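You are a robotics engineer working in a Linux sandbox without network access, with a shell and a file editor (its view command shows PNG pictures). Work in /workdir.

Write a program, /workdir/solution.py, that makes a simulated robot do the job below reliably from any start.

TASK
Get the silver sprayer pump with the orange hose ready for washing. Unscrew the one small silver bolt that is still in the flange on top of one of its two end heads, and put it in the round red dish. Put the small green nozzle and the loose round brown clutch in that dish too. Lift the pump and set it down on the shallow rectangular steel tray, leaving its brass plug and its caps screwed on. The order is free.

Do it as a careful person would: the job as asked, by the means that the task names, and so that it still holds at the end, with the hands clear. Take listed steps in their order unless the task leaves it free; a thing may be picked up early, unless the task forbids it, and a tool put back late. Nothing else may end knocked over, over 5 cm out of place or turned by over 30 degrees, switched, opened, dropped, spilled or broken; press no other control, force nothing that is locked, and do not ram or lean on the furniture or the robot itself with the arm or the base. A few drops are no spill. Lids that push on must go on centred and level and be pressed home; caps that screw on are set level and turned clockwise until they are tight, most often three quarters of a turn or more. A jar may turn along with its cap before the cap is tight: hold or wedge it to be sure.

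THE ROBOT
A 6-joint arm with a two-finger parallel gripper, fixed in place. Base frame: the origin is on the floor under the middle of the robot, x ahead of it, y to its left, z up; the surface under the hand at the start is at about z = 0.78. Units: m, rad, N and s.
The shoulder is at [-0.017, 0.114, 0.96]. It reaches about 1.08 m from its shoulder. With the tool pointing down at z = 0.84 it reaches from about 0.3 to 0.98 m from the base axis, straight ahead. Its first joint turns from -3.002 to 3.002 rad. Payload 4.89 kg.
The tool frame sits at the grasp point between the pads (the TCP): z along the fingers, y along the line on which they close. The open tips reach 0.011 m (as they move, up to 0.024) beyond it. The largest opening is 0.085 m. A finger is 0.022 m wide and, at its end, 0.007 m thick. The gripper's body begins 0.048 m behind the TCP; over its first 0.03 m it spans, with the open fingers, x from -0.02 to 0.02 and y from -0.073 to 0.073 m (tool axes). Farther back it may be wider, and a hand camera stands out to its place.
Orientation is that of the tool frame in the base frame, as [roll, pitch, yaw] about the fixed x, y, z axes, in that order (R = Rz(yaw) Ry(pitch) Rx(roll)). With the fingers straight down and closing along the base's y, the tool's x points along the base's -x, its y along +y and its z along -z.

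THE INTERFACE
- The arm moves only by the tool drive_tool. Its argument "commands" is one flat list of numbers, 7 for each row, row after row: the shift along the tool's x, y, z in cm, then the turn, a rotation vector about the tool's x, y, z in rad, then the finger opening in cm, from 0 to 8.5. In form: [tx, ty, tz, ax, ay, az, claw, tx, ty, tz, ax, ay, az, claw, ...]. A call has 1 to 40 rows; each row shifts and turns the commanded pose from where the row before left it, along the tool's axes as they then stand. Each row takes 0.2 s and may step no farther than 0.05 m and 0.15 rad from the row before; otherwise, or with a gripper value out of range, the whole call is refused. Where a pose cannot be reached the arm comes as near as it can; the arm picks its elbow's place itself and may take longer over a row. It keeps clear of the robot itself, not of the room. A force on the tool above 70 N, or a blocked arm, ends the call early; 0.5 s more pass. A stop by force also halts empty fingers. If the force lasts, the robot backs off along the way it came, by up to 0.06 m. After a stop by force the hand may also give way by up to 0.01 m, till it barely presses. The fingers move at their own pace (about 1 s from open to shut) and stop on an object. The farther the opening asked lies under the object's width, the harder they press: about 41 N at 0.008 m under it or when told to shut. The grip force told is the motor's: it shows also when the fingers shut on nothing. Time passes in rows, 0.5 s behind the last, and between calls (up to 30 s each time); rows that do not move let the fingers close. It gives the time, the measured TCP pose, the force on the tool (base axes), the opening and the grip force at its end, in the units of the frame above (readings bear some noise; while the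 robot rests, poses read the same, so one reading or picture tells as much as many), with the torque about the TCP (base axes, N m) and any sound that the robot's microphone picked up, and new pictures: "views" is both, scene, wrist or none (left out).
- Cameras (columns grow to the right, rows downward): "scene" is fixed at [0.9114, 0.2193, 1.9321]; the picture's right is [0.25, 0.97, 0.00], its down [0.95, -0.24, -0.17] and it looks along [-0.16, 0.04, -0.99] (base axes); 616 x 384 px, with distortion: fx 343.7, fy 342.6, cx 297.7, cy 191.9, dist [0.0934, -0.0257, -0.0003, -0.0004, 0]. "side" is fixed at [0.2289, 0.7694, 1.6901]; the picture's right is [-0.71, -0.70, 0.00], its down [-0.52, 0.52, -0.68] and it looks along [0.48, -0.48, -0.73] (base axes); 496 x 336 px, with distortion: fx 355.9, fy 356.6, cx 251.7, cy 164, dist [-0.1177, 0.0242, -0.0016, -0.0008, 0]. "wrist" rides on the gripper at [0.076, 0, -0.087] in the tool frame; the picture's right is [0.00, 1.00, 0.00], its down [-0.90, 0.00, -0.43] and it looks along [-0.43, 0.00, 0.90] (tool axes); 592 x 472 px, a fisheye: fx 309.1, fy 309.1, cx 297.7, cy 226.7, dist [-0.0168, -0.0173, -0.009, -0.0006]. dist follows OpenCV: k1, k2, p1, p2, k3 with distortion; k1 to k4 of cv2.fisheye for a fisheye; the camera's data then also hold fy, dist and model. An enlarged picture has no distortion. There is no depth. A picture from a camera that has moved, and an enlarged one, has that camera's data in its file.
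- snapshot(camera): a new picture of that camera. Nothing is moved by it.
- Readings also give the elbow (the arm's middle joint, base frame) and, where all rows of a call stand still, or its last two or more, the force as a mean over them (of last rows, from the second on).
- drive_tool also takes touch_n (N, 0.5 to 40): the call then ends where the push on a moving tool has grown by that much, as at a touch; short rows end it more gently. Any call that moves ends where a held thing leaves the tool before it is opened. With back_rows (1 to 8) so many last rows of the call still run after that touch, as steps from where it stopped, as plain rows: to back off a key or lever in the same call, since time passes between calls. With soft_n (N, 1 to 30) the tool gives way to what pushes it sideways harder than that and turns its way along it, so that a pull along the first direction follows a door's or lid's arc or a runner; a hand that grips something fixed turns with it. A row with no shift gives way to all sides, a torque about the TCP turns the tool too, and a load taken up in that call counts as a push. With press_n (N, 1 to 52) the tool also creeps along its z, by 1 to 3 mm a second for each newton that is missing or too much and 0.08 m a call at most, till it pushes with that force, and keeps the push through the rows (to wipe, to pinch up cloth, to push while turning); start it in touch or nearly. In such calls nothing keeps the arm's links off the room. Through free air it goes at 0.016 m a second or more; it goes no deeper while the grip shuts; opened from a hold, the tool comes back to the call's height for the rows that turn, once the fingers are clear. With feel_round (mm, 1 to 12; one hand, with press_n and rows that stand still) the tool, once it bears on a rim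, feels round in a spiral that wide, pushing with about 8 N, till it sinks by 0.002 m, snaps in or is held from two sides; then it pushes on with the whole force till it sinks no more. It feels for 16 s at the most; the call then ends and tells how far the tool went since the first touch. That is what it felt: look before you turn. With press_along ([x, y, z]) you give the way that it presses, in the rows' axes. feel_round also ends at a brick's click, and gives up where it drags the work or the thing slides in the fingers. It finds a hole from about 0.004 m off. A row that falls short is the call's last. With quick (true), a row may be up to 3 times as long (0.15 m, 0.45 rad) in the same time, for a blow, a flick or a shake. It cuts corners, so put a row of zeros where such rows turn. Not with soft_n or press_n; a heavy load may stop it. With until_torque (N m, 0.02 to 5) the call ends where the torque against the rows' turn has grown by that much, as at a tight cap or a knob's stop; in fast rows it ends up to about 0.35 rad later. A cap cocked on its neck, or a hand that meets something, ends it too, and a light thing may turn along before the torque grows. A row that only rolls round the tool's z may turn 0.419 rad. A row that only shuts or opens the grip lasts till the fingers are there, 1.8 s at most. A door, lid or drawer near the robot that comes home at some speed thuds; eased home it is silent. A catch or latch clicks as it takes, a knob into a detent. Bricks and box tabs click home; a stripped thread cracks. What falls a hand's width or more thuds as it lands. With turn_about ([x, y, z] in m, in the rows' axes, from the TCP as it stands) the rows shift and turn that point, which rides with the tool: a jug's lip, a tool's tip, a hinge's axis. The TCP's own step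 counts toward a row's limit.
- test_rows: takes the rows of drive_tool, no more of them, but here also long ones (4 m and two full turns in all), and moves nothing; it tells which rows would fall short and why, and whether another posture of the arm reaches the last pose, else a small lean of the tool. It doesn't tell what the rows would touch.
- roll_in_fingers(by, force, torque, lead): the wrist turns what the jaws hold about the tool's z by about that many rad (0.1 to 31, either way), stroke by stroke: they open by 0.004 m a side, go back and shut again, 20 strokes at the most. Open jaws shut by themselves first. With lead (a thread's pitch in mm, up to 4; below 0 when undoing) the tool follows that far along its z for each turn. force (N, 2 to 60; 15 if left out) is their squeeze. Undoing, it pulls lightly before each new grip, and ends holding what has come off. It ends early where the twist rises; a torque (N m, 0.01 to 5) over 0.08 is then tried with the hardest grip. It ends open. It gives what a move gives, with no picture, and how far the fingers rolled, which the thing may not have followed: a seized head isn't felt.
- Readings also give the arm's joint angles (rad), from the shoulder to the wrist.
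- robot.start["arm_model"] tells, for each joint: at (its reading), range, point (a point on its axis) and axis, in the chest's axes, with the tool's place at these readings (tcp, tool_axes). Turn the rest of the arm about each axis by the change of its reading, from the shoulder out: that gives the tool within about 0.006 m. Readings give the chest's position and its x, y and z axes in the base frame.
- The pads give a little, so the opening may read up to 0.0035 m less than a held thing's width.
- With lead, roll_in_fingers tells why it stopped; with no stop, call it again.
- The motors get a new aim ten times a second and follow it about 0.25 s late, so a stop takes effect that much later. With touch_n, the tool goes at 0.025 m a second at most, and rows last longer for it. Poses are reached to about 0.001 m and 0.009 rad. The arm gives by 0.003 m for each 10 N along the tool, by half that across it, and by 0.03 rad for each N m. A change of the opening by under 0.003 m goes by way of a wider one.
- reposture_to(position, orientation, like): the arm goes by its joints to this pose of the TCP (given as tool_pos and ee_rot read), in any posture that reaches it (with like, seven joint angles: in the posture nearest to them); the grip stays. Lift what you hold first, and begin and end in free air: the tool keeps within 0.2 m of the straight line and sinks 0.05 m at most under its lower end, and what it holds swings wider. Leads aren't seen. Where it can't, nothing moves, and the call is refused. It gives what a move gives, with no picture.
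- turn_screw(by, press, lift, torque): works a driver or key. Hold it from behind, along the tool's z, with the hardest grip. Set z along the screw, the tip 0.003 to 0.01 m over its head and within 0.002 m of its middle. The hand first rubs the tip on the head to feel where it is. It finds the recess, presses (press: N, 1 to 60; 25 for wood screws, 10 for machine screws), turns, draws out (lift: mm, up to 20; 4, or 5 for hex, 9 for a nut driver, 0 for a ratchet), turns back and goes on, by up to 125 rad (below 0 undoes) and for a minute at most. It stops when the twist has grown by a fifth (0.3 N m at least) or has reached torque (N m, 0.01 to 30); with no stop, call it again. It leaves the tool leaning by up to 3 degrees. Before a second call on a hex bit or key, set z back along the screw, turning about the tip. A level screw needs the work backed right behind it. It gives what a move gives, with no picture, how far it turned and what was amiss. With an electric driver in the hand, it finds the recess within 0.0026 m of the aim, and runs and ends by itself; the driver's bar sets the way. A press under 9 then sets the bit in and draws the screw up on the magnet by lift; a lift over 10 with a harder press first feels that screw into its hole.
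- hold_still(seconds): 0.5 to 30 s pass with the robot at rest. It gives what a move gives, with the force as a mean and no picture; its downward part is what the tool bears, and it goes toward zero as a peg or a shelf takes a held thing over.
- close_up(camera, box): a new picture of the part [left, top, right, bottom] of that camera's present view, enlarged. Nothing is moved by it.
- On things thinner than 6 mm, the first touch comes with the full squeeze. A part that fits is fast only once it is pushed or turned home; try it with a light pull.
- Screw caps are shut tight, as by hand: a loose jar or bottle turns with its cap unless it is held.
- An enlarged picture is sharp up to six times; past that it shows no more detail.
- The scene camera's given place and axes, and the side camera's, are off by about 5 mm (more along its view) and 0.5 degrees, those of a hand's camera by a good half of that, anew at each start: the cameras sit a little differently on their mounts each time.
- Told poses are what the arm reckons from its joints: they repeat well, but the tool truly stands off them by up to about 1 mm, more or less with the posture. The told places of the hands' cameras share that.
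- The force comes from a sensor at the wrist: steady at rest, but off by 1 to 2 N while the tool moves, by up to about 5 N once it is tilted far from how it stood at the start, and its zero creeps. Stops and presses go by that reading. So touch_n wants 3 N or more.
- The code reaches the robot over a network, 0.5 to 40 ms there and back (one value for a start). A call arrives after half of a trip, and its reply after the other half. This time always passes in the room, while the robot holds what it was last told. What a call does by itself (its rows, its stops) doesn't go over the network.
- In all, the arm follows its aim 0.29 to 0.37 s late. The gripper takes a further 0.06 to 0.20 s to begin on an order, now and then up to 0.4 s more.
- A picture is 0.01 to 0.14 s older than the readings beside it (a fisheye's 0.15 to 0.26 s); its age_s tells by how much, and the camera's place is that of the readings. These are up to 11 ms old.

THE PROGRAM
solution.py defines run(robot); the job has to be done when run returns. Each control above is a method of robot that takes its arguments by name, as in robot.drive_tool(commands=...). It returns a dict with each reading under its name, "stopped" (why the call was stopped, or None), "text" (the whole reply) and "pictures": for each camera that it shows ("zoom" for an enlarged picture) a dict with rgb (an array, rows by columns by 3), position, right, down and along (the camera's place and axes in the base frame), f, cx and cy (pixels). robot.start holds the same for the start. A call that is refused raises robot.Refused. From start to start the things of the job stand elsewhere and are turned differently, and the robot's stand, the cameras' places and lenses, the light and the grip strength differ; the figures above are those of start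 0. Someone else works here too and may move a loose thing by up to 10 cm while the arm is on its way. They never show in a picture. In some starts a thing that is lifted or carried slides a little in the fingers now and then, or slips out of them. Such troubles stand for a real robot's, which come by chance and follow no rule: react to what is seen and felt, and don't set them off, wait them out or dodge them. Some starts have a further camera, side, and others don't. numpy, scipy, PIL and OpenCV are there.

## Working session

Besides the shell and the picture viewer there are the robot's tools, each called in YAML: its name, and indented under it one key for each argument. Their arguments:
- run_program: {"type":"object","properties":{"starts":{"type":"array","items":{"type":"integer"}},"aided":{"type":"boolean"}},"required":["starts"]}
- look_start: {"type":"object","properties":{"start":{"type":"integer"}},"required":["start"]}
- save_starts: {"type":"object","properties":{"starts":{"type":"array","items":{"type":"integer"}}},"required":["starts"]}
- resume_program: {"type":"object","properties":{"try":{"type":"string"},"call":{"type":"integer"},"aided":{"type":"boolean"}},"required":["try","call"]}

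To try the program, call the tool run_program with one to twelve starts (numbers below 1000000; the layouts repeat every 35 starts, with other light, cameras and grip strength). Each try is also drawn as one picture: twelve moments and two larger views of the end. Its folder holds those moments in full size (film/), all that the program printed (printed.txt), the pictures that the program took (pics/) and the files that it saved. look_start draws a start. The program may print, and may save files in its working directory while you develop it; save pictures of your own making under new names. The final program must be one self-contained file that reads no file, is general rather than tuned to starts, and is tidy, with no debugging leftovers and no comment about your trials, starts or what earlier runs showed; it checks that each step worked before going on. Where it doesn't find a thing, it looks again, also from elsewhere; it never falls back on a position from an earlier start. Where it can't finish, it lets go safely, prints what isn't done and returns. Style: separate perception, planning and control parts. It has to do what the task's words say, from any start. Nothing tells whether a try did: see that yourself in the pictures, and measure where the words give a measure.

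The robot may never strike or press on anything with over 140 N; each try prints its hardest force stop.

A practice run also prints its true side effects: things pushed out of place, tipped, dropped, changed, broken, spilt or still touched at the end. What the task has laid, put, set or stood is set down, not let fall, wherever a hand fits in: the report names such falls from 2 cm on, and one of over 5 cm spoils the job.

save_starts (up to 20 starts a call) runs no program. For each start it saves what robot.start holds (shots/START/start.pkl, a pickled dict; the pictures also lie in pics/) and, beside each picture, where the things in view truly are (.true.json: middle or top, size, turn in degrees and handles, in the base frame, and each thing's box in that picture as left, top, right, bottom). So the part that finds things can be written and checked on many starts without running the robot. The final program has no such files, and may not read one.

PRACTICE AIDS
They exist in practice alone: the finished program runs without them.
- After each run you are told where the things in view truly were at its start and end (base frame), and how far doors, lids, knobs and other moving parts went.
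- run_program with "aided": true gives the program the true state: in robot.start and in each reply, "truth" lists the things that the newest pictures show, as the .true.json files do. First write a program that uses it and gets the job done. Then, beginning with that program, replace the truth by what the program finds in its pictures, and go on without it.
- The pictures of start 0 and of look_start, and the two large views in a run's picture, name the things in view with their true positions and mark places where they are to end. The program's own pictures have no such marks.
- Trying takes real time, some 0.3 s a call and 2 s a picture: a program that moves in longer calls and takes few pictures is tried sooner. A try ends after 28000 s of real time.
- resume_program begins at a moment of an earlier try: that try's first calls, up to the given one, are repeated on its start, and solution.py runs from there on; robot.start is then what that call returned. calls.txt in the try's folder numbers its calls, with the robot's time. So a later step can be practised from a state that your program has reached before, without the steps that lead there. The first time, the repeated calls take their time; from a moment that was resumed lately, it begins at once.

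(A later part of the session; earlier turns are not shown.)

View /workdir/v/a.png

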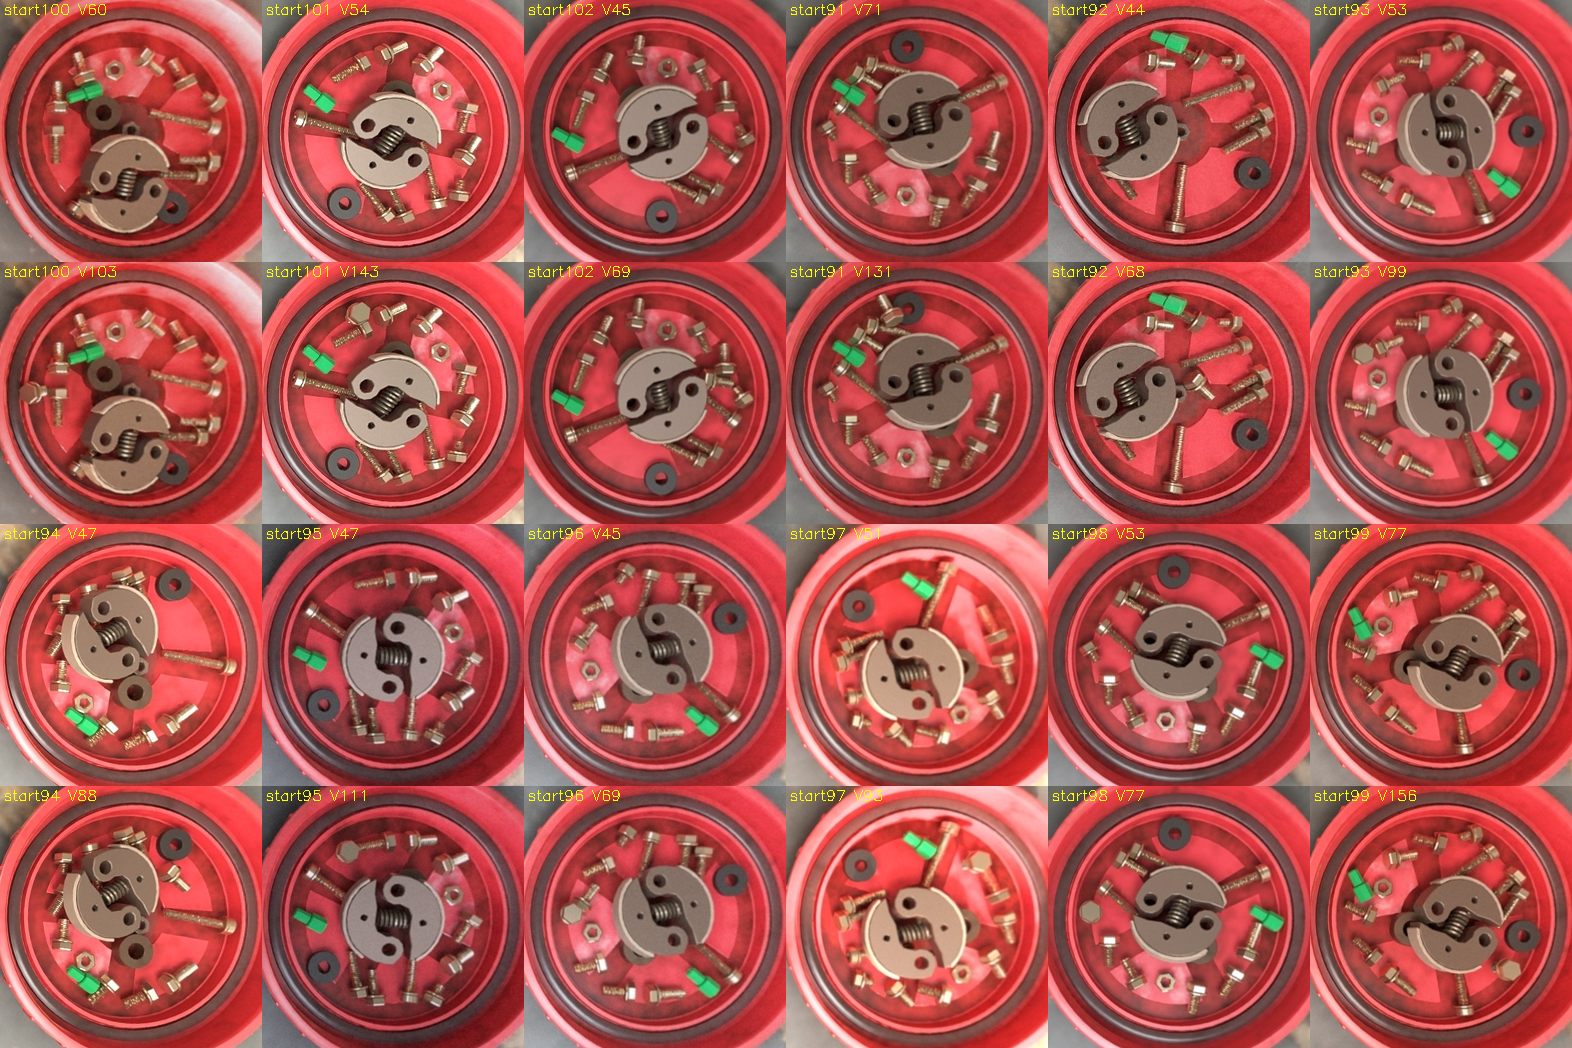

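```bash
cd /workdir && grep -n -i "stop" runs/053_start95/log.txt | head -20; ls runs/053_start95 | head -20; cat dev/bs.py; cat dev/trace.py
```

```text
48:  42.7    . #30 rows 9 touch -> [645.9 271.2 797.1] F[1.3 0.  0.5] Mz -0.01 w66.3 g0 stopped in row 9: the force on the tool changed by as much as was asked; the commanded pos
89:  81.3    . #56 rows 9 touch -> [643.5 310.5 803.8] F[ 0.3 -0.1  0. ] Mz 0.00 w26.5 g0 stopped in row 8: the force on the tool changed by as much as was asked; the commanded pos
148: 153.9     . #92 rows 13 touch -> [777.8 426.3 863.7] F[ 1.4  0.7 -1. ] Mz 0.02 w85.3 g0 stopped in row 7: the force on the tool changed by as much as was asked; the commanded pos
150: 156.9     . #94 rows 12 touch -> [777.8 426.4 851.8] F[-0.4 -0.4  0.5] Mz 0.08 w85.3 g0 stopped in row 12: the force on the tool changed by as much as was asked; the commanded po
162: 173.2   . #102 rows 40 touch -> [763.  327.2 897.9] F[ -0.3  -0.3 -23. ] Mz -0.01 w79.3 g27 stopped in row 8: the force on the tool passed its limit at 70 N (the readings are from af
163: 175.4   . #103 rows 36 touch -> [621.  221.9 896.7] F[  0.5  -0.3 -22. ] Mz 0.00 w79.3 g26 stops so far: 1, the hardest at 70 N
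164: 183.5   . #104 rows 2  -> [620.8 221.9 896.6] F[  0.2   0.1 -22.2] Mz -0.01 w79.3 g27 stops so far: 1, the hardest at 70 N
169: 184.5    . #106 rows 35 touch -> [449.  194.6 895.5] F[  0.4  -0.2 -22. ] Mz 0.00 w79.3 g27 stops so far: 1, the hardest at 70 N
170: 193.2    . #107 rows 2  -> [449.  194.5 895.6] F[  0.2  -0.3 -22.6] Mz 0.01 w79.3 g27 stops so far: 1, the hardest at 70 N
172: 194.2     . #108 rows 24 touch -> [449.6 193.6 860.2] F[  0.9   0.  -21.2] Mz 0.00 w79.3 g27 stopped in row 10: the force on the tool changed by as much as was asked; the commanded po
174: 196.8      . #109 rows 3  -> [449.3 194.4 860.4] F[ 0.8  0.  -0.7] Mz 0.00 w85.3 g0 stops so far: 1, the hardest at 70 N
175: 198.2      . #110 rows 6  -> [449.3 194.3 890.5] F[ 0.2 -0.9 -0.6] Mz 0.00 w85.3 g0 stops so far: 1, the hardest at 70 N
176: 200.0     . #111 rows 4  -> [ 448.5  194.3 1000.4] F[ 0.2  0.2 -1.4] Mz -0.01 w85.3 g0 stops so far: 1, the hardest at 70 N
179: 201.4    . #112 rows 12  -> [426.5 206.9 999.6] F[ 1.5 -0.3 -0.3] Mz 0.00 w85.3 g0 stops so far: 1, the hardest at 70 N
187: 204.4   . #115 rows 4  -> [467.2 182.6 999.9] F[-0.1  0.1 -0.3] Mz 0.01 w85.3 g0 stops so far: 1, the hardest at 70 N
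188: 210.1   . #117 rows 23  -> [ 430.2  182.5 1000. ] F[-0.1 -0.2 -0.8] Mz 0.01 w85.3 g0 stops so far: 1, the hardest at 70 N
189: 215.3   . #119 rows 40  -> [ 441.3  156.6 1000. ] F[ 0.   0.6 -0.5] Mz 0.01 w85.3 g0 stops so far: 1, the hardest at 70 N
190: 224.0   . #120 rows 4  -> [ 442.9  155.5 1000.2] F[ 0.7  0.  -0.5] Mz 0.00 w85.3 g0 stops so far: 1, the hardest at 70 N
197: 225.4   . #122 rows 19  -> [ 972.   -31.6 1001.6] F[ 0.4  0.  -0.6] Mz 0.00 w85.3 g0 stops so far: 1, the hardest at 70 N
198: 231.7   . #123 rows 2  -> [ 973.2  -31.2 1000. ] F[ 0.2  0.1 -1. ] Mz -0.02 w85.3 g0 stops so far: 1, the hardest at 70 N
V000.jpg
V001.jpg
V002.jpg
V003.jpg
V004.jpg
V005.jpg
V006.jpg
V007.jpg
V008.jpg
V009.jpg
V010.jpg
V011.jpg
V012.jpg
V013.jpg
V014.jpg
V015.jpg
V016.jpg
V017.jpg
V018.jpg
V019.jpg
import re,sys,glob
for f in sorted(sum((glob.glob('runs/%s_*/log.txt'%r) for r in sys.argv[1:]),[])):
    L=open(f).read().split('\n'); cur=None; out=[]
    for i,l in enumerate(L):
        m=re.search(r'> (lay_in_dish|unscrew)\s+(\w+)?',l)
        if m: cur=(m.group(1),m.group(2),float(l.split()[0]))
        m=re.search(r'! (lay_in_dish|unscrew) Slipped',l)
        if m and (m.group(1)=='unscrew' or cur[1]=='bolt'):
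            p=next(re.search(r'-> (\[.*?\])',x).group(1) for x in L[i::-1] if '. #' in x)
            land=next((re.search(r'P\((.*?) 780',x).group(1) for x in L[i:] if 'find_fallen ->' in x),'-')
            out.append('%s %s +%.1fs -> %s'%(m.group(1)[:3],p,float(l.split()[0])-cur[2],land))
    if out: print(f.split('/')[1],' | '.join(out))


# ---- dev trace ----
import pickle, time, traceback
np.set_printoptions(precision=1, suppress=True, linewidth=220)
_LOG = open("log.txt", "w"); _DEPTH = [0]; _ARM = []; _VIEWS = []
def _f(x):
    if isinstance(x, Place): return "P(%.1f %.1f %.1f a%.1f%s s%.2f)" % (*(x.pos * 1000), np.degrees(x.angle), " l%.1f r%.1f" % (np.degrees(x.lean), np.degrees(x.roll)) if x.tilt else "", x.score)
    if isinstance(x, Pose): return "T(%.1f %.1f %.1f y%.1f l%.1f)" % (*(x.pos * 1000), np.degrees(x.yaw), np.degrees(x.lean))
    if isinstance(x, Shape): return x.name
    if isinstance(x, Part): return x.shape.name
    if isinstance(x, View): return "V%s" % getattr(x, "n", "")
    if isinstance(x, (tuple, list)): return "[" + " ".join(_f(y) for y in x[:6]) + "]"
    if isinstance(x, (float, np.floating)): return "%.4g" % x
    if isinstance(x, np.ndarray): return str(x * 1000) if x.size < 7 else "arr"
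    if isinstance(x, (int, str, bool, np.bool_)) or x is None: return str(x)
    return ""
def _log(*a):
    _LOG.write("%6.1f %s%s\n" % (_ARM[0].reading["t"] if _ARM else 0, " " * _DEPTH[0], " ".join(map(str, a)))); _LOG.flush()
def _wrap(owner, name, enter=False):
    fn = getattr(owner, name) if owner else globals()[name]
    def w(*a, **k):
        if enter: _log(">", name, *map(_f, a))
        _DEPTH[0] += 1; t = time.process_time()
        try: r = fn(*a, **k)
        except Exception as e:
            _DEPTH[0] -= 1; _log("!", name, repr(e)[:200]); raise
        _DEPTH[0] -= 1
        if not enter or r is not None: _log(name, *([] if enter else map(_f, a)), "->", _f(r), "(%.1fs)" % (time.process_time() - t) if time.process_time() - t > 2 and not enter else "")
        return r
    setattr(owner, name, w) if owner else globals().__setitem__(name, w)
for _n in "newcomers locate fit_in_space candidates fit_mount area_changed plan_grasp plan_release".split(): _wrap(None, _n)
for _n in "find find_fallen memorise study_flanges size_up_pump".split(): _wrap(Scout, _n, True)
for _n in [n for n in vars(Job) if not n.startswith("_") and n not in ("attempt", "has_arrived")]: _wrap(Job, _n, True)
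for _n in "take take_pump release let_go".split(): _wrap(Hand, _n, True)
_hv = Scout.hand_view
def _hand_view(self, picture):
    v = _hv(self, picture); v.n = len(_VIEWS)
    _VIEWS.append(dict(picture={k: x for k, x in picture.items() if k != "rgb"}, shift=self.arm.axes @ self.mount[:3], twist=self.arm.axes @ self.mount[3:], balance=self.balance, pose=(self.arm.pose.pos, self.arm.pose.yaw, self.arm.pose.lean), t=self.arm.reading["t"], width=self.arm.width))
    cv2.imwrite("V%03d.jpg" % v.n, v.rgb[..., ::-1], [cv2.IMWRITE_JPEG_QUALITY, 97]); pickle.dump(_VIEWS, open("views.pkl", "wb"))
    return v
Scout.hand_view = _hand_view
_LAST = {}
def _truth(things):
    T = {t["name"]: t for t in things}; out = {}
    if "sprayer pump" in T and "clutch drum" in T:
        p = T["sprayer pump"]; c = np.array(p["centre"]); x = c - T["clutch drum"]["pivot"]; y = np.subtract(*p["handles"][::-1]); y /= np.linalg.norm(y)
        x = x - (x @ y) * y; x /= np.linalg.norm(x); R = np.column_stack([x, y, np.cross(x, y)])
        out["pump"] = _f(Place(c + R @ (MM * np.array([35.3, 0.5, -45])), *angles_of(R, 0))) + " tilt %s" % p.get("tilt")
    for n in ("steel parts tray", "10 mm spanner"):
        if n in T: out[n] = "%s yaw %s tilt %s" % (T[n]["centre"], T[n].get("yaw"), T[n].get("tilt"))
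    for n, v in out.items():
        if _LAST.get(n) != v: _log("TRUE", n, v); _LAST[n] = v
class _Robot:
    def __init__(self, robot):
        self.r, self.Refused, self.n = robot, robot.Refused, 0
        self.start = dict(robot.start)
        self.start["pictures"] = dict(self.start.get("pictures") or {})
        for c in ("wrist", "scene"):
            if c not in self.start["pictures"]: self.start["pictures"].update(robot.snapshot(camera=c)["pictures"])
    def __getattr__(self, name):
        def call(**k):
            r = getattr(self.r, name)(**k); self.n += 1
            if name == "snapshot" and r.get("truth"): _truth(r["truth"])
            if name == "drive_tool":
                extra = " | ".join(r["text"].split("chest axes")[-1].split("\n")[1:]).split("hardest press")[0][:160]
                _log(". #%d rows %d %s -> %s F%s Mz %.2f w%.1f g%.0f %s" % (self.n, len(k["commands"]) // 7, ",".join(x[:5] for x in k if x != "commands"), np.array(r["tool_pos"]) * 1000, np.array(r["wrist_force"]), r["moment"][2], r["grip_width"] * 1000, r["finger_force"], (r["stopped"] or "")[:90] or extra))
            return r
        return call
_ai = Arm.__init__
def _arm_init(self, robot): _ai(self, robot); _ARM[:] = [self]
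Arm.__init__ = _arm_init
_run = run
def run(robot):
    try: _run(_Robot(robot))
    except Exception: _log(traceback.format_exc()); raise
```

```bash
cd /workdir && cat src/p4_control.py
```

```text
# ======================================================================================
# Control
# ======================================================================================

ROW_TIME = 0.2
HOVER = 0.06
FAST, STEADY, SLOW, GENTLE, CREEP = 0.18, 0.09, 0.025, 0.01, 0.004


class Arm:
    """Drives the tool along straight lines and keeps track of the commanded pose."""

    def __init__(self, robot):
        self.robot = robot
        self.reading = robot.start
        self.opening = min(self.width, WIDEST)
        self.take_stock()

    def take_stock(self):
        self.aim, self.aim_axes = self.pose, self.axes

    @property
    def axes(self):
        return Rotation.from_euler("xyz", self.reading["ee_rot"]).as_matrix()

    @property
    def pose(self):
        """The measured pose. The last joint tells which way round the yaw has been reached."""
        joints = self.reading["joint angles"]
        return Pose(np.array(self.reading["tool_pos"]), *angles_of(self.axes @ POINTING_DOWN, joints[0] - joints[-1]))

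    @property
    def width(self):
        return self.reading["grip_width"]

    @property
    def force(self):
        return np.array(self.reading["wrist_force"])

    def drive(self, path, **options):
        """Runs through (pose, opening) pairs, one a row. Returns whether a touch ended it."""
        pivot = options.get("turn_about", (0, 0, 0))
        for first in range(0, len(path), 40):
            commands = []
            for pose, self.opening in path[first:first + 40]:
                back = self.aim_axes.T
                commands += [*(100 * back @ (pose.point(pivot) - self.aim.point(pivot))),
                             *Rotation.from_matrix(back @ pose.rotation).as_rotvec(), 100 * self.opening]
                self.aim, self.aim_axes = pose, pose.rotation
            try:
                self.reading = self.robot.drive_tool(commands=[round(float(c), 7) for c in commands], **options)
            except self.robot.Refused as refusal:
                self.take_stock()
                raise Trouble(f"a move was refused ({refusal})")
            stopped = self.reading["stopped"]
            if not stopped and "press_n" not in options and np.linalg.norm(self.pose.pos - self.aim.pos) > 0.02:
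                stopped = "it fell short"
            if stopped or "press_n" in options:
                self.take_stock()
            if stopped and "left the tool" in stopped:
                raise Slipped
            if stopped and "touch_n" in options and "blocked" not in stopped:
                return True
            if stopped:
                raise Trouble(f"the arm was held up ({stopped})")
        return False

    def move(self, *poses, speed=FAST, spin=0.55, opening=None, settle=0, **options):
        opening = self.opening if opening is None else opening
        path, start = [], self.aim
        for end in map(pulled_in, poses):
            time = max(np.linalg.norm(end.pos - start.pos) / speed,
                       np.linalg.norm([end.yaw - start.yaw, end.lean - start.lean, end.roll - start.roll]) / spin)
            rows = int(np.ceil(time / ROW_TIME - 1e-6))
            path += [(pulled_in(start.toward(end, (row + 1) / rows)), opening) for row in range(rows)]
            start = end
        return self.drive(path + [(start, opening)] * (settle or not path), **options)

    def settle_on(self, pose, within=0.4 * MM):
        """Takes out what is left between the measured pose and this one."""
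        pose = pulled_in(pose)
        for _ in range(2):
            twist = Rotation.from_matrix(self.axes.T @ pose.rotation).magnitude()
            if np.linalg.norm(self.pose.pos - pose.pos) > within or twist > 0.012:
                self.take_stock()
                self.move(pose, speed=SLOW, settle=1)

    def travel(self, pose, opening=None):
        """Goes up, across above everything, and down to a pose."""
        height = max(TRAVEL, min(self.aim.pos[2], pose.pos[2]))
        over = [self.aim.at(max(height, self.aim.pos[2])), pose.at(max(height, pose.pos[2]))]
        near = apart(self.aim.pos, pose.pos) < 0.015 and abs(self.aim.yaw - pose.yaw) < 0.2
        self.move(*([] if near else over), pose, opening=opening, settle=2)
        self.settle_on(pose, within=1.5 * MM)

    def feel(self, pose, force=3.5, speed=GENTLE):
        """Moves toward a pose and stops at a touch. Returns whether there was one."""
        return self.move(pose, speed=speed, touch_n=force)

    def grip(self, opening):
        self.drive([(self.aim, opening)] * 3)


class Hand:
    """Takes things, carries them and lets them go, checking its grip as it does."""

    def __init__(self, arm, scout):
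        self.arm, self.scout = arm, scout
        self.part = None
        self.failed_grips = []

    def obstacles(self, part):
        pump = self.scout.known.get(PUMP.name)
        return pump_columns(pump) if pump and part is not WHOLE_PUMP else NOTHING

    def take(self, part, view, place):
        """Grips a thing as low down as the fingers go. Returns where it lay."""
        arm, name = self.arm, part.shape.name
        dish = self.scout.known.get(DISH.name)
        columns = np.vstack([self.obstacles(part), dish_column(dish) if dish else NOTHING])
        grasp = plan_grasp(part, place, view, columns, self.failed_grips)
        self.failed_grips.append(grasp)
        arm.travel(grasp.moved(HOVER * UP), part.opening)
        seen = self.scout.measure(self.scout.look(), part.shape, place)
        if seen.score < (1 - part.hidden) * part.shape.sure:
            raise Trouble(f"the {name} is no longer where it was")
        if part is LOOSE_BOLT:
            seen = place  # its height is unknown, so this slanted view cannot tell its place
        closing = (fingertip(part.width) - fingertip(part.opening)) * np.cos(grasp.lean)
        ground = place.carrying(grasp, seen, np.pi).moved(-closing * UP)
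        arm.move(ground.moved(HOVER * UP), speed=SLOW)
        if not arm.feel(ground.moved(6 * MM * UP), speed=SLOW):
            arm.feel(ground.moved(-4 * MM * UP), speed=1.5 * CREEP)
        if arm.pose.pos[2] > ground.pos[2] + part.leeway:
            if part.small and len(self.failed_grips) > 1:
                self.drag(name, *plan_drag(part, place, view, columns))
            raise Trouble(f"the fingers met something beside the {name}")
        arm.move(ground.at(arm.pose.pos[2] + closing + 0.3 * MM), speed=GENTLE, settle=1)
        self.close_on(part)
        return seen

    def take_pump(self, view, pump):
        """Grips the crank case square on, in the corner between the gear case and the cylinders, where
        the fingers get deepest and nearest to the centre of weight. Returns where the pump stood."""
        arm, level = self.arm, Place(pump.pos, pump.angle)
        grasp = plan_grasp(WHOLE_PUMP, level, view, NOTHING)
        arm.travel(level.carrying(grasp.moved(HOVER * UP), pump), WIDEST)
        seen = fit_in_space([self.scout.look()], PUMP, pump, 2 * MM, 0.015, 0.8 * MM)
        if seen.score < TILTED_PUMP.sure:
            raise Trouble("the pump is no longer where it was")
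        grasp, (ahead, _, up) = level.carrying(grasp, seen), seen.rotation.T
        arm.move(grasp.moved(HOVER * up), speed=SLOW)
        if arm.feel(grasp.moved(6 * MM * up), force=6, speed=SLOW):
            raise Trouble("the fingers do not get round the pump")
        arm.feel(arm.aim.moved(-10 * MM * ahead), force=3, speed=CREEP)
        arm.move(arm.aim.moved(0.5 * MM * ahead), settle=1)
        arm.feel(arm.aim.moved(-14 * MM * up), speed=1.5 * CREEP)
        arm.move(arm.aim.moved(2.6 * MM * up), settle=1)
        self.close_on(WHOLE_PUMP)
        return seen

    def topple(self, part, view, place):
        """Pushes a thing that stands on its edge over with the shut fingers."""
        beside = plan_grasp(part, place, view, self.obstacles(part))
        self.arm.travel(beside.moved(HOVER * UP), 0.0)
        if not self.arm.feel(beside, speed=SLOW):
            self.arm.feel(beside.moved(-1.1 * place.own(beside.pos)[1] * place.rotation[:, 1]), speed=SLOW)

    def drag(self, name, onto, shift):
        """Draws a small thing that lies too close to others into the open, under the shut fingertips."""
        arm = self.arm
        arm.move(arm.aim.moved(0.03 * UP), speed=STEADY)
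        arm.travel(onto.moved(0.03 * UP), 0.0)
        if arm.feel(onto):
            arm.move(arm.aim.moved(shift), speed=GENTLE, press_n=3)
        self.scout.known[name] = Place(arm.pose.pos).at(BENCH)

    def close_on(self, part):
        self.arm.grip(0.0)
        if not part.fits(self.arm.width):
            raise Trouble(f"the fingers have missed the {part.shape.name}")
        self.part, self.failed_grips = part, []
        self.relax()

    def relax(self):
        """Eases the grip on a small thing, which would be flung if it slipped from a hard squeeze."""
        self.check()
        if self.part.gently:
            self.arm.grip(self.arm.width - 2 * MM)

    @property
    def holding(self):
        return self.part and self.part.fits(self.arm.width) and self.arm.reading["finger_force"] > 1.0

    def check(self):
        if not self.holding:
            raise Slipped

    def carry(self, *poses, speed=STEADY):
        self.arm.move(*poses, speed=speed, settle=2)
        self.check()

    def ease(self, pose, speed=GENTLE):
        """Carries toward a pose and stops at a touch. Returns whether there was one."""
        touched = self.arm.feel(pose, 3 + self.part.weight / 2, speed)
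        self.check()
        return touched

    def steer(self, *poses):
        """Carries something so heavy that it would shove aside whatever it met. A single jolt
        may come from the load itself, so only a repeated stop counts."""
        for pose in poses:
            for _ in range(3):
                stopped = self.arm.move(pose, speed=SLOW, spin=0.25, touch_n=10)
                self.check()
                if not stopped:
                    break
            else:
                raise Trouble(f"the {self.part.shape.name} has met something on its way")
        self.carry()

    def carry_to_dish(self, end, dish, hang):
        start = self.arm.aim
        route = plan_route(start, end, dish, self.part, hang, self.obstacles(self.part), self.scout.bench)
        self.carry(start.at(max(route[0].pos[2], start.pos[2])), *route)

    def release(self):
        """Opens the fingers just enough, notes where the thing is, and draws them out."""
        arm = self.arm
        if self.part:
            self.scout.known[self.part.shape.name] = Place(arm.pose.point((0, 0, 0.02))).at(BENCH)
        self.part = None
        arm.grip(min(max(arm.width + 8 * MM, arm.opening), WIDEST))
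        arm.move(arm.aim.moved(0.03 * UP), speed=SLOW)

    def let_go(self):
        """Sets down whatever is still held, and goes up."""
        arm = self.arm
        with suppress(Trouble):
            if self.holding:
                self.ease(arm.aim.at(BENCH), SLOW)
        with suppress(Trouble):
            self.release()
        with suppress(Trouble):
            arm.move(arm.aim.at(max(TRAVEL, arm.aim.pos[2])))
```

```bash
cd /workdir && cat src/p3_planning.py
```

```text
# ======================================================================================
# Planning
# ======================================================================================

CAMERA = np.array([0.076, 0.0, -0.087])
WIDEST = 0.085
FINGER_HALF_WIDTH = 11 * MM
TRAVEL = BENCH + 0.22       # the empty hand passes over everything on the bench at this height
OVER_PUMP = BENCH + 0.105   # the same for the underside of what it holds, and the pump
OVER_RIMS = BENCH + 0.043   # ... and the dish, the tray and loose tools
OVER_SCREWS = BENCH + 0.0175  # ... and what lies flat
SHOVE = 0.13                # a thing is sought this far round the place where it was

ALL_ROUND = (0.0, 2.3, -2.3)
SURVEY = [Pose(np.array([x, y, BENCH + 0.34]), yaw, lean) for x, y, yaw, lean in (
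    (0.6, 0.3, 0.0, 0.1), (0.85, 0.1, 0.0, 0.25), (0.55, -0.1, -0.3, 0.1),
    (0.72, 0.5, 0.6, 0.25), (0.42, 0.5, 0.9, 0.0), (0.42, 0.15, 0.0, 0.0))]


@dataclass(frozen=True)
class Part:
    """How a thing is taken. A grip is the hand's yaw to it, the spot in the thing's own axes round
    which the fingers close, and a cost. The fingertips come down on something at the height of floor,
    or up to leeway above that. From just above the grip, a share of the thing may be hidden.
    Laid in the dish, it changes at least a patch of the dish's picture."""
    shape: Shape
    grips: list
    opening: float
    width: float
    held: tuple
    radius: float
    patch: float = 0.0
    floor: float = 0.0
    leeway: float = 8 * MM
    hidden: float = 0.3
    weight: float = 0.0
    lean: float = 0.0
    gently: bool = False
    small: bool = False

    def fits(self, width):
        return self.held[0] <= width <= self.held[1]


def all_round(skew, *offsets):
    """Grips from every side; skew is what a radian away from square across the thing costs."""
    return [(turn, ahead * heading(turn), skew * abs(wrap(turn, np.pi)) + abs(ahead / (5.5 * MM)) ** 3)
            for turn in np.radians(range(0, 360, 10)) for ahead in (0.0, *offsets, *np.negative(offsets))]


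LOOSE_CLUTCH = Part(CLUTCH, all_round(0.3), opening=0.066, width=0.05, held=(0.04, 0.056),
                    radius=26 * MM, patch=1200 * MM ** 2)
LOOSE_NOZZLE = Part(NOZZLE, all_round(1.5, 4 * MM, 7 * MM, 10 * MM), opening=0.026, width=0.009, held=(0.004, 0.021),
                    radius=9 * MM, patch=60 * MM ** 2, gently=True, small=True)
LOOSE_BOLT = Part(FALLEN_BOLT, all_round(0.0, 4 * MM, 7 * MM, 10 * MM), opening=0.028, width=0.01, held=(0.003, 0.02),
                  radius=9 * MM, patch=12 * MM ** 2, gently=True, small=True)
LOOSE_SPANNER = Part(SPANNER, [(np.pi, (-0.058 + 0.01 * step, 0, 0), 0.3 * step) for step in range(3)],
                     opening=0.024, width=0.008, held=(0.005, 0.011), radius=11 * MM, hidden=0.5, gently=True)
RING = np.array([-129, 0, 4]) * MM
SPANNER_RING = replace(LOOSE_SPANNER, grips=[(np.pi, RING + (5 * MM, 0, 0), 0.0)],
                       opening=0.032, width=0.018, held=(0.013, 0.021), lean=-0.35, gently=False)
UPRIGHT_SPANNER = Part(SPANNER_EDGE, [(turn, (along, side, 0), 10 * abs(along)) for turn in (0, np.pi)
                                      for along in (-0.03, 0, 0.03) for side in (-0.02, 0.02)],
                       opening=0.0, width=0.0, held=(0, 0), radius=11 * MM, floor=9 * MM)
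EMPTY_TRAY = Part(TRAY_RIM, [(turn, (0, side, 0), 0.0) for turn in (0, np.pi) for side in (-0.064, 0.064)],
                  opening=0.03, width=0.004, held=(-0.001, 0.012), radius=0.115, floor=2 * MM)
WHOLE_PUMP = Part(PUMP, [(0.0, (-0.023, 0, 0), 0.0), (np.pi, (-0.023, 0, 0), 3.0)],
                  opening=WIDEST, width=0.079, held=(0.074, 0.082), radius=0.15, floor=63 * MM, weight=22.0)

# Upright columns that enclose the pump: x, y, radius, height.
PUMP_COLUMNS = MM * np.array([
    (0, 0, 55, 91), (-57, 20, 28, 85), (-57, -38, 28, 85), (-105, 25, 26, 90), (-105, -25, 26, 90),
    (0, 70, 30, 80), (0, -70, 30, 80), (0, 122, 32, 85), (0, -122, 32, 85), (-40, 88, 18, 65),
    (-40, -88, 18, 65), (-45, -114, 12, 48), (-70, -100, 12, 48), (-97, -82, 15, 52)])
NOTHING = np.zeros((0, 4))


def pump_columns(pump):
    columns = PUMP_COLUMNS.copy()
    columns[:, :2] = pump.point(columns[:, :3] * (1, 1, 0))[:, :2]
    columns[:, 3] += pump.pos[2]
    return columns


def dish_column(dish):
    return np.array([[*dish.pos[:2], 81 * MM, BENCH + DISH_RIM]])


def clearance(points, columns):
    """The smallest gap between points and columns, sideways or above."""
    sideways = apart(points[:, None], columns) - columns[:, 2]
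    return np.maximum(sideways, points[:, None, 2] - columns[:, 3]).min(initial=1.0)


def fingertip(opening):
    """How far the fingertips reach beyond the grasp point."""
    return np.interp(opening, MM * np.array([15, 30, 40, 50, 60, 70, 85]),
                     MM * np.array([24.4, 23.5, 22.5, 20.9, 18.7, 16.1, 10.8]))


def hand_points(pose, opening):
    """Points on the underside of the fingers, their links, the gripper's body and the camera."""
    half, tip = opening / 2, fingertip(opening)
    corners = [(11 * MM, half, tip), (11 * MM, half + 8 * MM, tip), (14 * MM, half + 16 * MM, tip - 0.035),
               (20 * MM, max(half + 0.031, 0.05), -0.045), (38 * MM, 0.045, -0.078), (38 * MM, 0.0, -0.078)]
    points = [(x * sx, y * sy, z) for x, y, z in corners for sx in (-1, 0, 1) for sy in (-1, 1)]
    points += [CAMERA + (x, y, 0.015) for x in (-0.02, 0.02) for y in (-0.025, 0, 0.025)]
    return pose.point(points)


def natural(yaw, point):
    """The same yaw, counted so that the last joint stays within its range at this point."""
    middle = bearing(point - SHOULDER) - 0.2
    return middle + wrap(yaw - middle)


def forearm_end(pose):
    """Where the forearm meets the wrist."""
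    along = pose.rotation[:, 2]
    wrist = pose.pos - 0.242 * along
    left = heading(bearing(wrist - SHOULDER) + np.arccos(0.134 / max(apart(wrist, SHOULDER), 0.134)))
    inward = np.cross(left, along)
    return wrist + 0.1 * inward / np.linalg.norm(inward) - 0.134 * left


def stretch(pose):
    """How far the upper arm and forearm must span together, as a share of what they safely can."""
    return np.linalg.norm(forearm_end(pose) - SHOULDER) / 0.81


def forearm_risk(pose, target):
    """From 0 to 1: how far the forearm both sinks to the height of the tall things on the
    bench and strays from the open line between the robot and its target."""
    end = forearm_end(pose)
    astray = abs((end - target) @ heading(bearing(target - SHOULDER) + np.pi / 2))
    return ramp(end[2], BENCH + 0.255, BENCH + 0.235) * ramp(astray, 0.045, 0.085)


def reachable(pose):
    return (stretch(pose) <= 1 and apart(pose.pos, SHOULDER) > 0.27
            and abs(pose.yaw - bearing(pose.pos - SHOULDER) + 0.2) < 2.9)


def pulled_in(pose):
    """The pose, brought toward the robot as far as the arm's length demands."""
    while stretch(pose) > 1.003:
        pose = pose.moved(-2 * MM * heading(bearing(pose.pos - SHOULDER)))
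    return pose


def leans(point, yaw, most):
    """Growing leans that carry the fingers away from the robot."""
    return np.copysign(np.arange(0, most, 0.025), np.cos(yaw - bearing(point - SHOULDER)))


def viewpoint(point, turn=0.0):
    """A pose from which the hand's camera sees a point from above, clear of the fingers."""
    yaw = natural(bearing(point - SHOULDER) + turn, point)
    for lean in leans(point, yaw, 0.6):
        eye = Pose(np.zeros(3), yaw, lean).point(CAMERA)
        ahead = np.tan(lean + 0.2) * (TRAVEL + eye[2] - point[2])
        pose = Pose(at_height(point - eye - ahead * heading(yaw), TRAVEL), yaw, lean)
        if stretch(pose) <= 1:
            break
    return pose


def reach_for(spot, yaw, width, tips, least=0.0, most=0.7):
    """The most upright pose with the fingertips round a spot and their lowest corner at a height."""
    depth, yaw = fingertip(width), natural(yaw, spot)
    for lean in least + leans(spot, yaw, most - abs(least)):
        pose = Pose.placing((0, 0, depth - 3 * MM), spot, yaw, lean)
        pose = pose.at(tips + depth * np.cos(lean) + FINGER_HALF_WIDTH * abs(np.sin(lean)))
        if reachable(pose) and reachable(pose.moved(0.04 * UP)):
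            return pose
    return None


def likeness(pose, other):
    """From 0 to 1: how nearly two grips put the fingers in the same places."""
    return ramp(apart(pose.pos, other.pos), 40 * MM, 0) * ramp(abs(wrap(pose.yaw - other.yaw, np.pi)), 0.9, 0.2)


def plan_grasp(part, place, view, columns, failed=()):
    """The grip whose fingers land on the plainest ground, with the hand clear of tall things,
    and which is unlike those that have failed."""
    ground = Plan(view, place.pos, 130, 1 * MM)
    landing = [(x, side * y, 0) for x in np.linspace(-0.013, 0.013, 9) for side in (-1, 1)
               for y in np.linspace(part.width / 2 + 5 * MM, part.opening / 2 + 10 * MM, 6)]
    choices = []
    for turn, own, cost in part.grips:
        spot = place.point(own)
        pose = reach_for(spot, place.angle + turn, part.width, place.pos[2] + part.floor, part.lean)
        gap = clearance(hand_points(pose, part.opening), columns) if pose else -1
        if gap > 0:
            cost += 6 * ground.share("clutter", spot + turned(landing, pose.yaw)) + 3 * ramp(gap, 15 * MM, 0)
            cost += sum(likeness(pose, other) for other in failed)
            cost += 2 * abs(pose.lean) + 8 * forearm_risk(pose, spot) + 0.1 * abs(pose.yaw - bearing(spot))
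            choices.append((cost, pose))
    if not choices:
        raise Trouble(f"the hand cannot get at the {part.shape.name}")
    return min(choices, key=lambda choice: choice[0])[1]


def plan_release(part, dish, floor, columns):
    """Where to let a part go in the dish: on bare floor if there is any, with the fingertips
    just above the screws that lie there. The forearm runs to the right of the hand, so a hand
    that has to lean does so toward the right, which keeps the forearm in line with the dish."""
    radial, room = bearing(dish.pos - SHOULDER), 56 * MM - part.radius
    grid = np.array([(x, y, 0) for x in np.linspace(-1, 1, 15) for y in np.linspace(-1, 1, 15) if x * x + y * y <= 1])
    choices = []
    for spot in dish.pos + room * grid:
        cover = 1 - floor.share("red", spot + (part.radius + 3 * MM) * grid) if floor else 0
        crowding = ramp(clearance(at_height(spot, BENCH)[None], columns) - part.radius, 6 * MM, -part.radius)
        for turn in (-0.7, -0.35):
            pose = reach_for(spot, radial + turn, part.width, OVER_SCREWS, most=0.58)
            if pose:
                squeeze = ramp(clearance(hand_points(pose, part.width + 0.01), columns), 4 * MM, -4 * MM)
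                strain = 2 * max(0.0, pose.lean - 0.2) + 8 * forearm_risk(pose, dish.pos)
                choices.append((cover + 3 * crowding + squeeze + strain + 0.2 * apart(spot, dish.pos) / room, pose))
    if not choices:
        raise Trouble("the dish is out of reach")
    return min(choices, key=lambda choice: choice[0])[1]


def plan_way(start, dish, bench):
    """A bend and a gate beside the dish, by which the way to it runs over the most open ground.
    The gate is on the robot's side, where the hand can pick up what may fall there."""
    def cost(way):
        return sum(apart(first, last) * (0.1 + bench.share("near clutter", np.linspace(first, last, 20)))
                   for first, last in pairwise([start, *way, dish.pos])) + 0.1 * ramp(apart(way[1], SHOULDER), 0.87, 0.97)

    gates = [dish.pos - 0.11 * heading(bearing(dish.pos - SHOULDER) + turn) for turn in np.linspace(-1, 1, 9)]
    return min(((start + ahead * (gate - start) + aside * turned(gate - start, np.pi / 2), gate) for gate in gates
                for ahead in (0.4, 0.6, 0.8) for aside in np.linspace(-0.3, 0.3, 11)), key=cost)


def plan_route(start, end, dish, part, hang, columns, bench):
    """Poses that carry a part to a pose over the dish, as low as the things in the way allow."""
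    bend, gate = (Pose.placing((0, 0, hang), point, end.yaw, share * end.lean)
                  for point, share in zip(plan_way(start.point((0, 0, hang)), dish, bench), (0.5, 1)))
    poses = [first.toward(last, share).at(OVER_SCREWS + hang) for first, last in pairwise((start, bend, gate, end))
             for share in np.linspace(0, 1, int(apart(first.pos, last.pos) / 0.03) + 2)]

    def height(pose):
        load = pose.point([(part.radius * x, part.radius * y, hang) for x, y in ((1, 0), (-1, 0), (0, 1), (0, -1))])
        if clearance(np.vstack([hand_points(pose, part.width), load]), columns) < 15 * MM:
            return OVER_PUMP + hang
        crowded = bench.share("near clutter", load) > 0.2 or apart(load, dish.pos).min() < 0.09
        return end.pos[2] if crowded else pose.pos[2]

    return [pose.at(z) for pose, z in zip(poses, maximum_filter1d([height(pose) for pose in poses], 3))]


def plan_drag(part, place, view, columns):
    """A pose of the shut fingers on a small thing, and the shift that takes it to the plainest ground."""
    ground = Plan(view, place.pos, 60, 1 * MM)
    lane = [(x, y, 0) for x in np.linspace(0.01, 0.05, 9) for y in np.linspace(-0.015, 0.015, 7)]
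    way = min(np.radians(range(0, 360, 15)), key=lambda way: ground.share("clutter", place.pos + turned(lane, way)))
    fingertips = replace(part, grips=[(0, (0, 0, 0), 0.0), (np.pi, (0, 0, 0), 0.0)], opening=0.0, width=0.0)
    return plan_grasp(fingertips, replace(place, angle=way), view, columns), 22 * MM * heading(way)


def drawing_out(spanner, grasp, columns):
    """The shortest shift along itself that gets the spanner out from under whatever overhangs it."""
    body, hand = spanner.point([(x, 0, 0) for x in np.linspace(-0.14, 0, 15)]), hand_points(grasp, 10 * MM)
    shifts = [np.zeros(3)]
    for way in (heading(spanner.angle), -heading(spanner.angle)):
        shifts += takewhile(lambda shift: clearance(hand + shift, columns) > 0, np.outer(np.arange(1, 12) / 100, way))
    return min(shifts, key=lambda shift: np.linalg.norm(shift) - 20 * min(clearance(body + shift, columns), 20 * MM))


def passing_height(start, end, radius, columns):
    """How high the underside of a load must be on the straight way between two points."""
    way = np.linspace(at_height(start, BENCH), at_height(end, BENCH), 30)
    return OVER_RIMS if clearance(way, columns) > radius else OVER_PUMP


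def plan_turning_over(ring, site):
    """Poses that stand the spanner on its jaw and then lay it over, backward along a site's x.
    Dragged a little, the jaw stays behind, and the ring (given in tool axes) swivels between the pads."""
    length, yaw, angles = 138 * MM, natural(site.angle, site.pos), [0.0, 0.0, *np.linspace(0.05, 1.5, 12)]
    drags = [0.0, 15 * MM, *(30 * MM + 10 * MM * angle for angle in angles[2:])]
    spots = [(-drag - length * np.sin(angle), 0, length * np.cos(angle) + RING[2] * np.sin(angle))
             for drag, angle in zip(drags, angles)]
    return [Pose.placing(ring, site.point(spot), yaw, 1.35 * ramp(angle, 1.45, 0.45))
            for spot, angle in zip(spots, angles)]


# The bolt's head sits a little off the middle of the pads, to keep them clear of the port.
PIVOT = np.array([3 * MM, 0.0, 0.0])
PITCH, BOLT_LENGTH, OFF_THE_HEAD = 1 * MM, 13 * MM, 16 * MM
SIXTH = np.pi / 3


def on_bolt(bolt, turn, height):
    return Pose.placing(PIVOT, at_height(bolt.pos, height), bolt.angle + turn)


def square_on(bolt, flats, least):
    """The first turn of the hand, from the least one on, that lays the pads on two flats."""
    return least + (flats - SIXTH / 2 - bolt.angle - least) % SIXTH


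def stroke(bolt, height, before, start, end):
    """Rows that open the fingers, go back from one turn to the start, and twist the head to the end."""
    def swing(first, last, opening):
        turns = np.linspace(first, last, int(np.ceil(abs(last - first) / 0.27)) + 1)
        return [(on_bolt(bolt, turn, height), opening) for turn in (*turns, last, last)]

    return swing(before, start, OFF_THE_HEAD) + swing(start, end, 0.0)


def spanner_line(pump, bolt, flats, sweep):
    """The direction in which to push the spanner's jaw onto the head, so that the handle sweeps
    beyond the pump's end, rather on the side away from the port."""
    outward = heading(pump.angle + np.pi / 2) * np.sign(pump.own(bolt.pos)[1]) + 0.27 * heading(bolt.angle)
    middle = bearing(-outward) - sweep / 2
    return middle + wrap(flats + np.pi / 2 - middle, SIXTH)


TRAY_FLOOR = BENCH + 1 * MM
PUMP_LIFTED = BENCH + 42 * MM
PUMP_OFFSET = 37 * MM       # the pump fits between the tray's ends within about 3 mm of this


def plan_setting(pump, tray, outer, offset):
    """Where the pump stands in the tray: its feet lengthwise on the floor, its heads over the sides,
    its origin ahead of the tray's by an offset, and its outer point (in its own axes) away from the robot."""
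    angle = max((tray.angle, tray.angle + np.pi), key=lambda angle: turned(outer, angle) @ (tray.pos - SHOULDER))
    return Place(at_height(tray.pos, TRAY_FLOOR) + offset * heading(angle), pump.angle + wrap(angle - pump.angle))


def propped_up(pump):
    """Whether the pump rests on something higher than the tray's floor."""
    return pump.tilt > 0.06 or pump.pos[2] > TRAY_FLOOR + 3 * MM


def stands_in_tray(pump, goal):
    """This close to its goal, the pump can be level and low only with all its feet inside the rim."""
    return not propped_up(pump) and apart(pump.pos, goal.pos) < 0.038 and abs(pump.angle - goal.angle) < 0.35


def plan_approach(start, goal):
    """Places at which the pump is lifted, drawn out lengthwise from among its neighbours, and
    beside its goal, where the hand's camera sees the tray past it."""
    lifted = Place(at_height(start.pos, PUMP_LIFTED), start.angle)
    sides = [Place(goal.point((0.03, side * 0.17, 0)), goal.angle).at(PUMP_LIFTED) for side in (1, -1)]
    beside = max(sides, key=lambda place: apart(place.pos, SHOULDER))
    drawn = Place(lifted.point((0, np.clip(lifted.own(beside.pos)[1], -0.08, 0.08), 0)), start.angle)
    return [lifted, drawn, beside]


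def out_of_place(place, home, period=2 * np.pi):
    return apart(place.pos, home.pos) > 0.03 or abs(wrap(place.angle - home.angle, period)) > 0.25
```

```bash
cd /workdir && sed -n 152,176p runs/053_start95/log.txt | cut -c1-260; grep -n "#102\|^102\| 102 " runs/053_start95/calls.txt | cut -c1-600 | head
```

```text
 160.9     . #96 rows 3  -> [778.3 426.3 855.3] F[-0.6 -2.6  3.4] Mz 0.00 w79.3 g28 
 162.5    take_pump -> P(803.6 429.9 780.6 a7.8 l-0.2 r-0.3 s0.51) 
 162.5    . #97 rows 9  -> [779.6 426.4 859.7] F[  0.3  -0.9 -22.4] Mz -0.02 w79.3 g28 
 164.9    . #98 rows 6 touch -> [779.  426.  896.4] F[  0.5   0.2 -23. ] Mz -0.02 w79.3 g27 
 167.6    . #99 rows 2  -> [779.  426.1 896.3] F[  0.6  -0.3 -23.1] Mz -0.01 w79.3 g28 
 168.6   lift_pump -> [P(803.6 429.9 780.6 a7.8 l-0.2 r-0.3 s0.51) T(778.3 426.3 855.3 y7.9 l-0.3)] 
 168.6   > setting  P(803.6 429.9 780.6 a7.8 l-0.2 r-0.3 s0.51) P(449.8 180.1 780.0 a-90.0 s0.65)
 168.6   setting -> P(449.8 217.1 781.0 a90.0 s0.00) 
 168.6   . #100 rows 1 touch -> [779.  426.1 896.3] F[  0.6  -0.5 -23. ] Mz 0.00 w79.3 g27 
 169.4   . #101 rows 16 touch -> [789.1 346.4 897.1] F[  0.4   0.7 -22.6] Mz 0.00 w79.3 g27 
 173.2   . #102 rows 40 touch -> [763.  327.2 897.9] F[ -0.3  -0.3 -23. ] Mz -0.01 w79.3 g27 stopped in row 8: the force on the tool passed its limit at 70 N (the readings are from af
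 175.4   . #103 rows 36 touch -> [621.  221.9 896.7] F[  0.5  -0.3 -22. ] Mz 0.00 w79.3 g26 stops so far: 1, the hardest at 70 N
 183.5   . #104 rows 2  -> [620.8 221.9 896.6] F[  0.2   0.1 -22.2] Mz -0.01 w79.3 g27 stops so far: 1, the hardest at 70 N
 184.5   locate V40 tray P(449.8 180.1 780.0 a-90.0 s0.65) 0.005 0.05 -> P(449.8 178.8 780.0 a-89.4 s0.33) 
 184.5   > lower_pump  P(803.6 429.9 780.6 a7.8 l-0.2 r-0.3 s0.51) T(778.3 426.3 855.3 y7.9 l-0.3) P(449.8 180.1 780.0 a-90.0 s0.65)
 184.5    > setting  P(803.6 429.9 780.6 a7.8 l-0.2 r-0.3 s0.51) P(449.8 180.1 780.0 a-90.0 s0.65)
 184.5    setting -> P(449.8 217.1 781.0 a90.0 s0.00) 
 184.5    . #106 rows 35 touch -> [449.  194.6 895.5] F[  0.4  -0.2 -22. ] Mz 0.00 w79.3 g27 stops so far: 1, the hardest at 70 N
 193.2    . #107 rows 2  -> [449.  194.5 895.6] F[  0.2  -0.3 -22.6] Mz 0.01 w79.3 g27 stops so far: 1, the hardest at 70 N
 194.2    > let_go 
 194.2     . #108 rows 24 touch -> [449.6 193.6 860.2] F[  0.9   0.  -21.2] Mz 0.00 w79.3 g27 stopped in row 10: the force on the tool changed by as much as was asked; the commanded po
 196.8     > release 
 196.8      . #109 rows 3  -> [449.3 194.4 860.4] F[ 0.8  0.  -0.7] Mz 0.00 w85.3 g0 stops so far: 1, the hardest at 70 N
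 198.2      . #110 rows 6  -> [449.3 194.3 890.5] F[ 0.2 -0.9 -0.6] Mz 0.00 w85.3 g0 stops so far: 1, the hardest at 70 N
 200.0     . #111 rows 4  -> [ 448.5  194.3 1000.4] F[ 0.2  0.2 -1.4] Mz -0.01 w85.3 g0 stops so far: 1, the hardest at 70 N
102:102 175.4 s drive_tool
```

```bash
cd /workdir && for s in 91 93 95 98 99 100 101; do echo == $s; grep -n "! " runs/053_start$s/log.txt | cut -c1-150 | awk '{k=$2; if(k!=p) print; p=k}'; done
```

```text
== 91
215: 258.3   ! lift_pump Slipped('what the fingers held has slipped out')
512: 629.8     ! lay_spanner_back Slipped('what the fingers held has slipped out')
668: 976.7  ! lay_in_dish Slipped('what the fingers held has slipped out')
== 93
326: 390.9    ! loosen_with_spanner Slipped('what the fingers held has slipped out')
== 95
278: 324.8    ! loosen_with_spanner Slipped('what the fingers held has slipped out')
== 98
53:  48.0   ! take Trouble('the fingers have missed the clutch')
== 99
56:  49.9  ! lay_in_dish Slipped('what the fingers held has slipped out')
84:  72.6   ! take Trouble('the fingers met something beside the clutch')
224: 228.7   ! lift_pump Slipped('what the fingers held has slipped out')
279: 299.0  ! bring_pump Slipped('what the fingers held has slipped out')
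450: 507.5     ! pull_spanner Slipped('what the fingers held has slipped out')
564: 648.0     ! lay_spanner_back Slipped('what the fingers held has slipped out')
762:1065.8  ! turn_spanner_over Slipped('what the fingers held has slipped out')
== 100
57:  55.0  ! lay_in_dish Slipped('what the fingers held has slipped out')
198: 209.8  ! bring_pump Slipped('what the fingers held has slipped out')
== 101
56:  54.0  ! lay_in_dish Slipped('what the fingers held has slipped out')
314: 353.8    ! loosen_with_spanner Slipped('what the fingers held has slipped out')
410: 471.4     ! pull_spanner Slipped('what the fingers held has slipped out')
```

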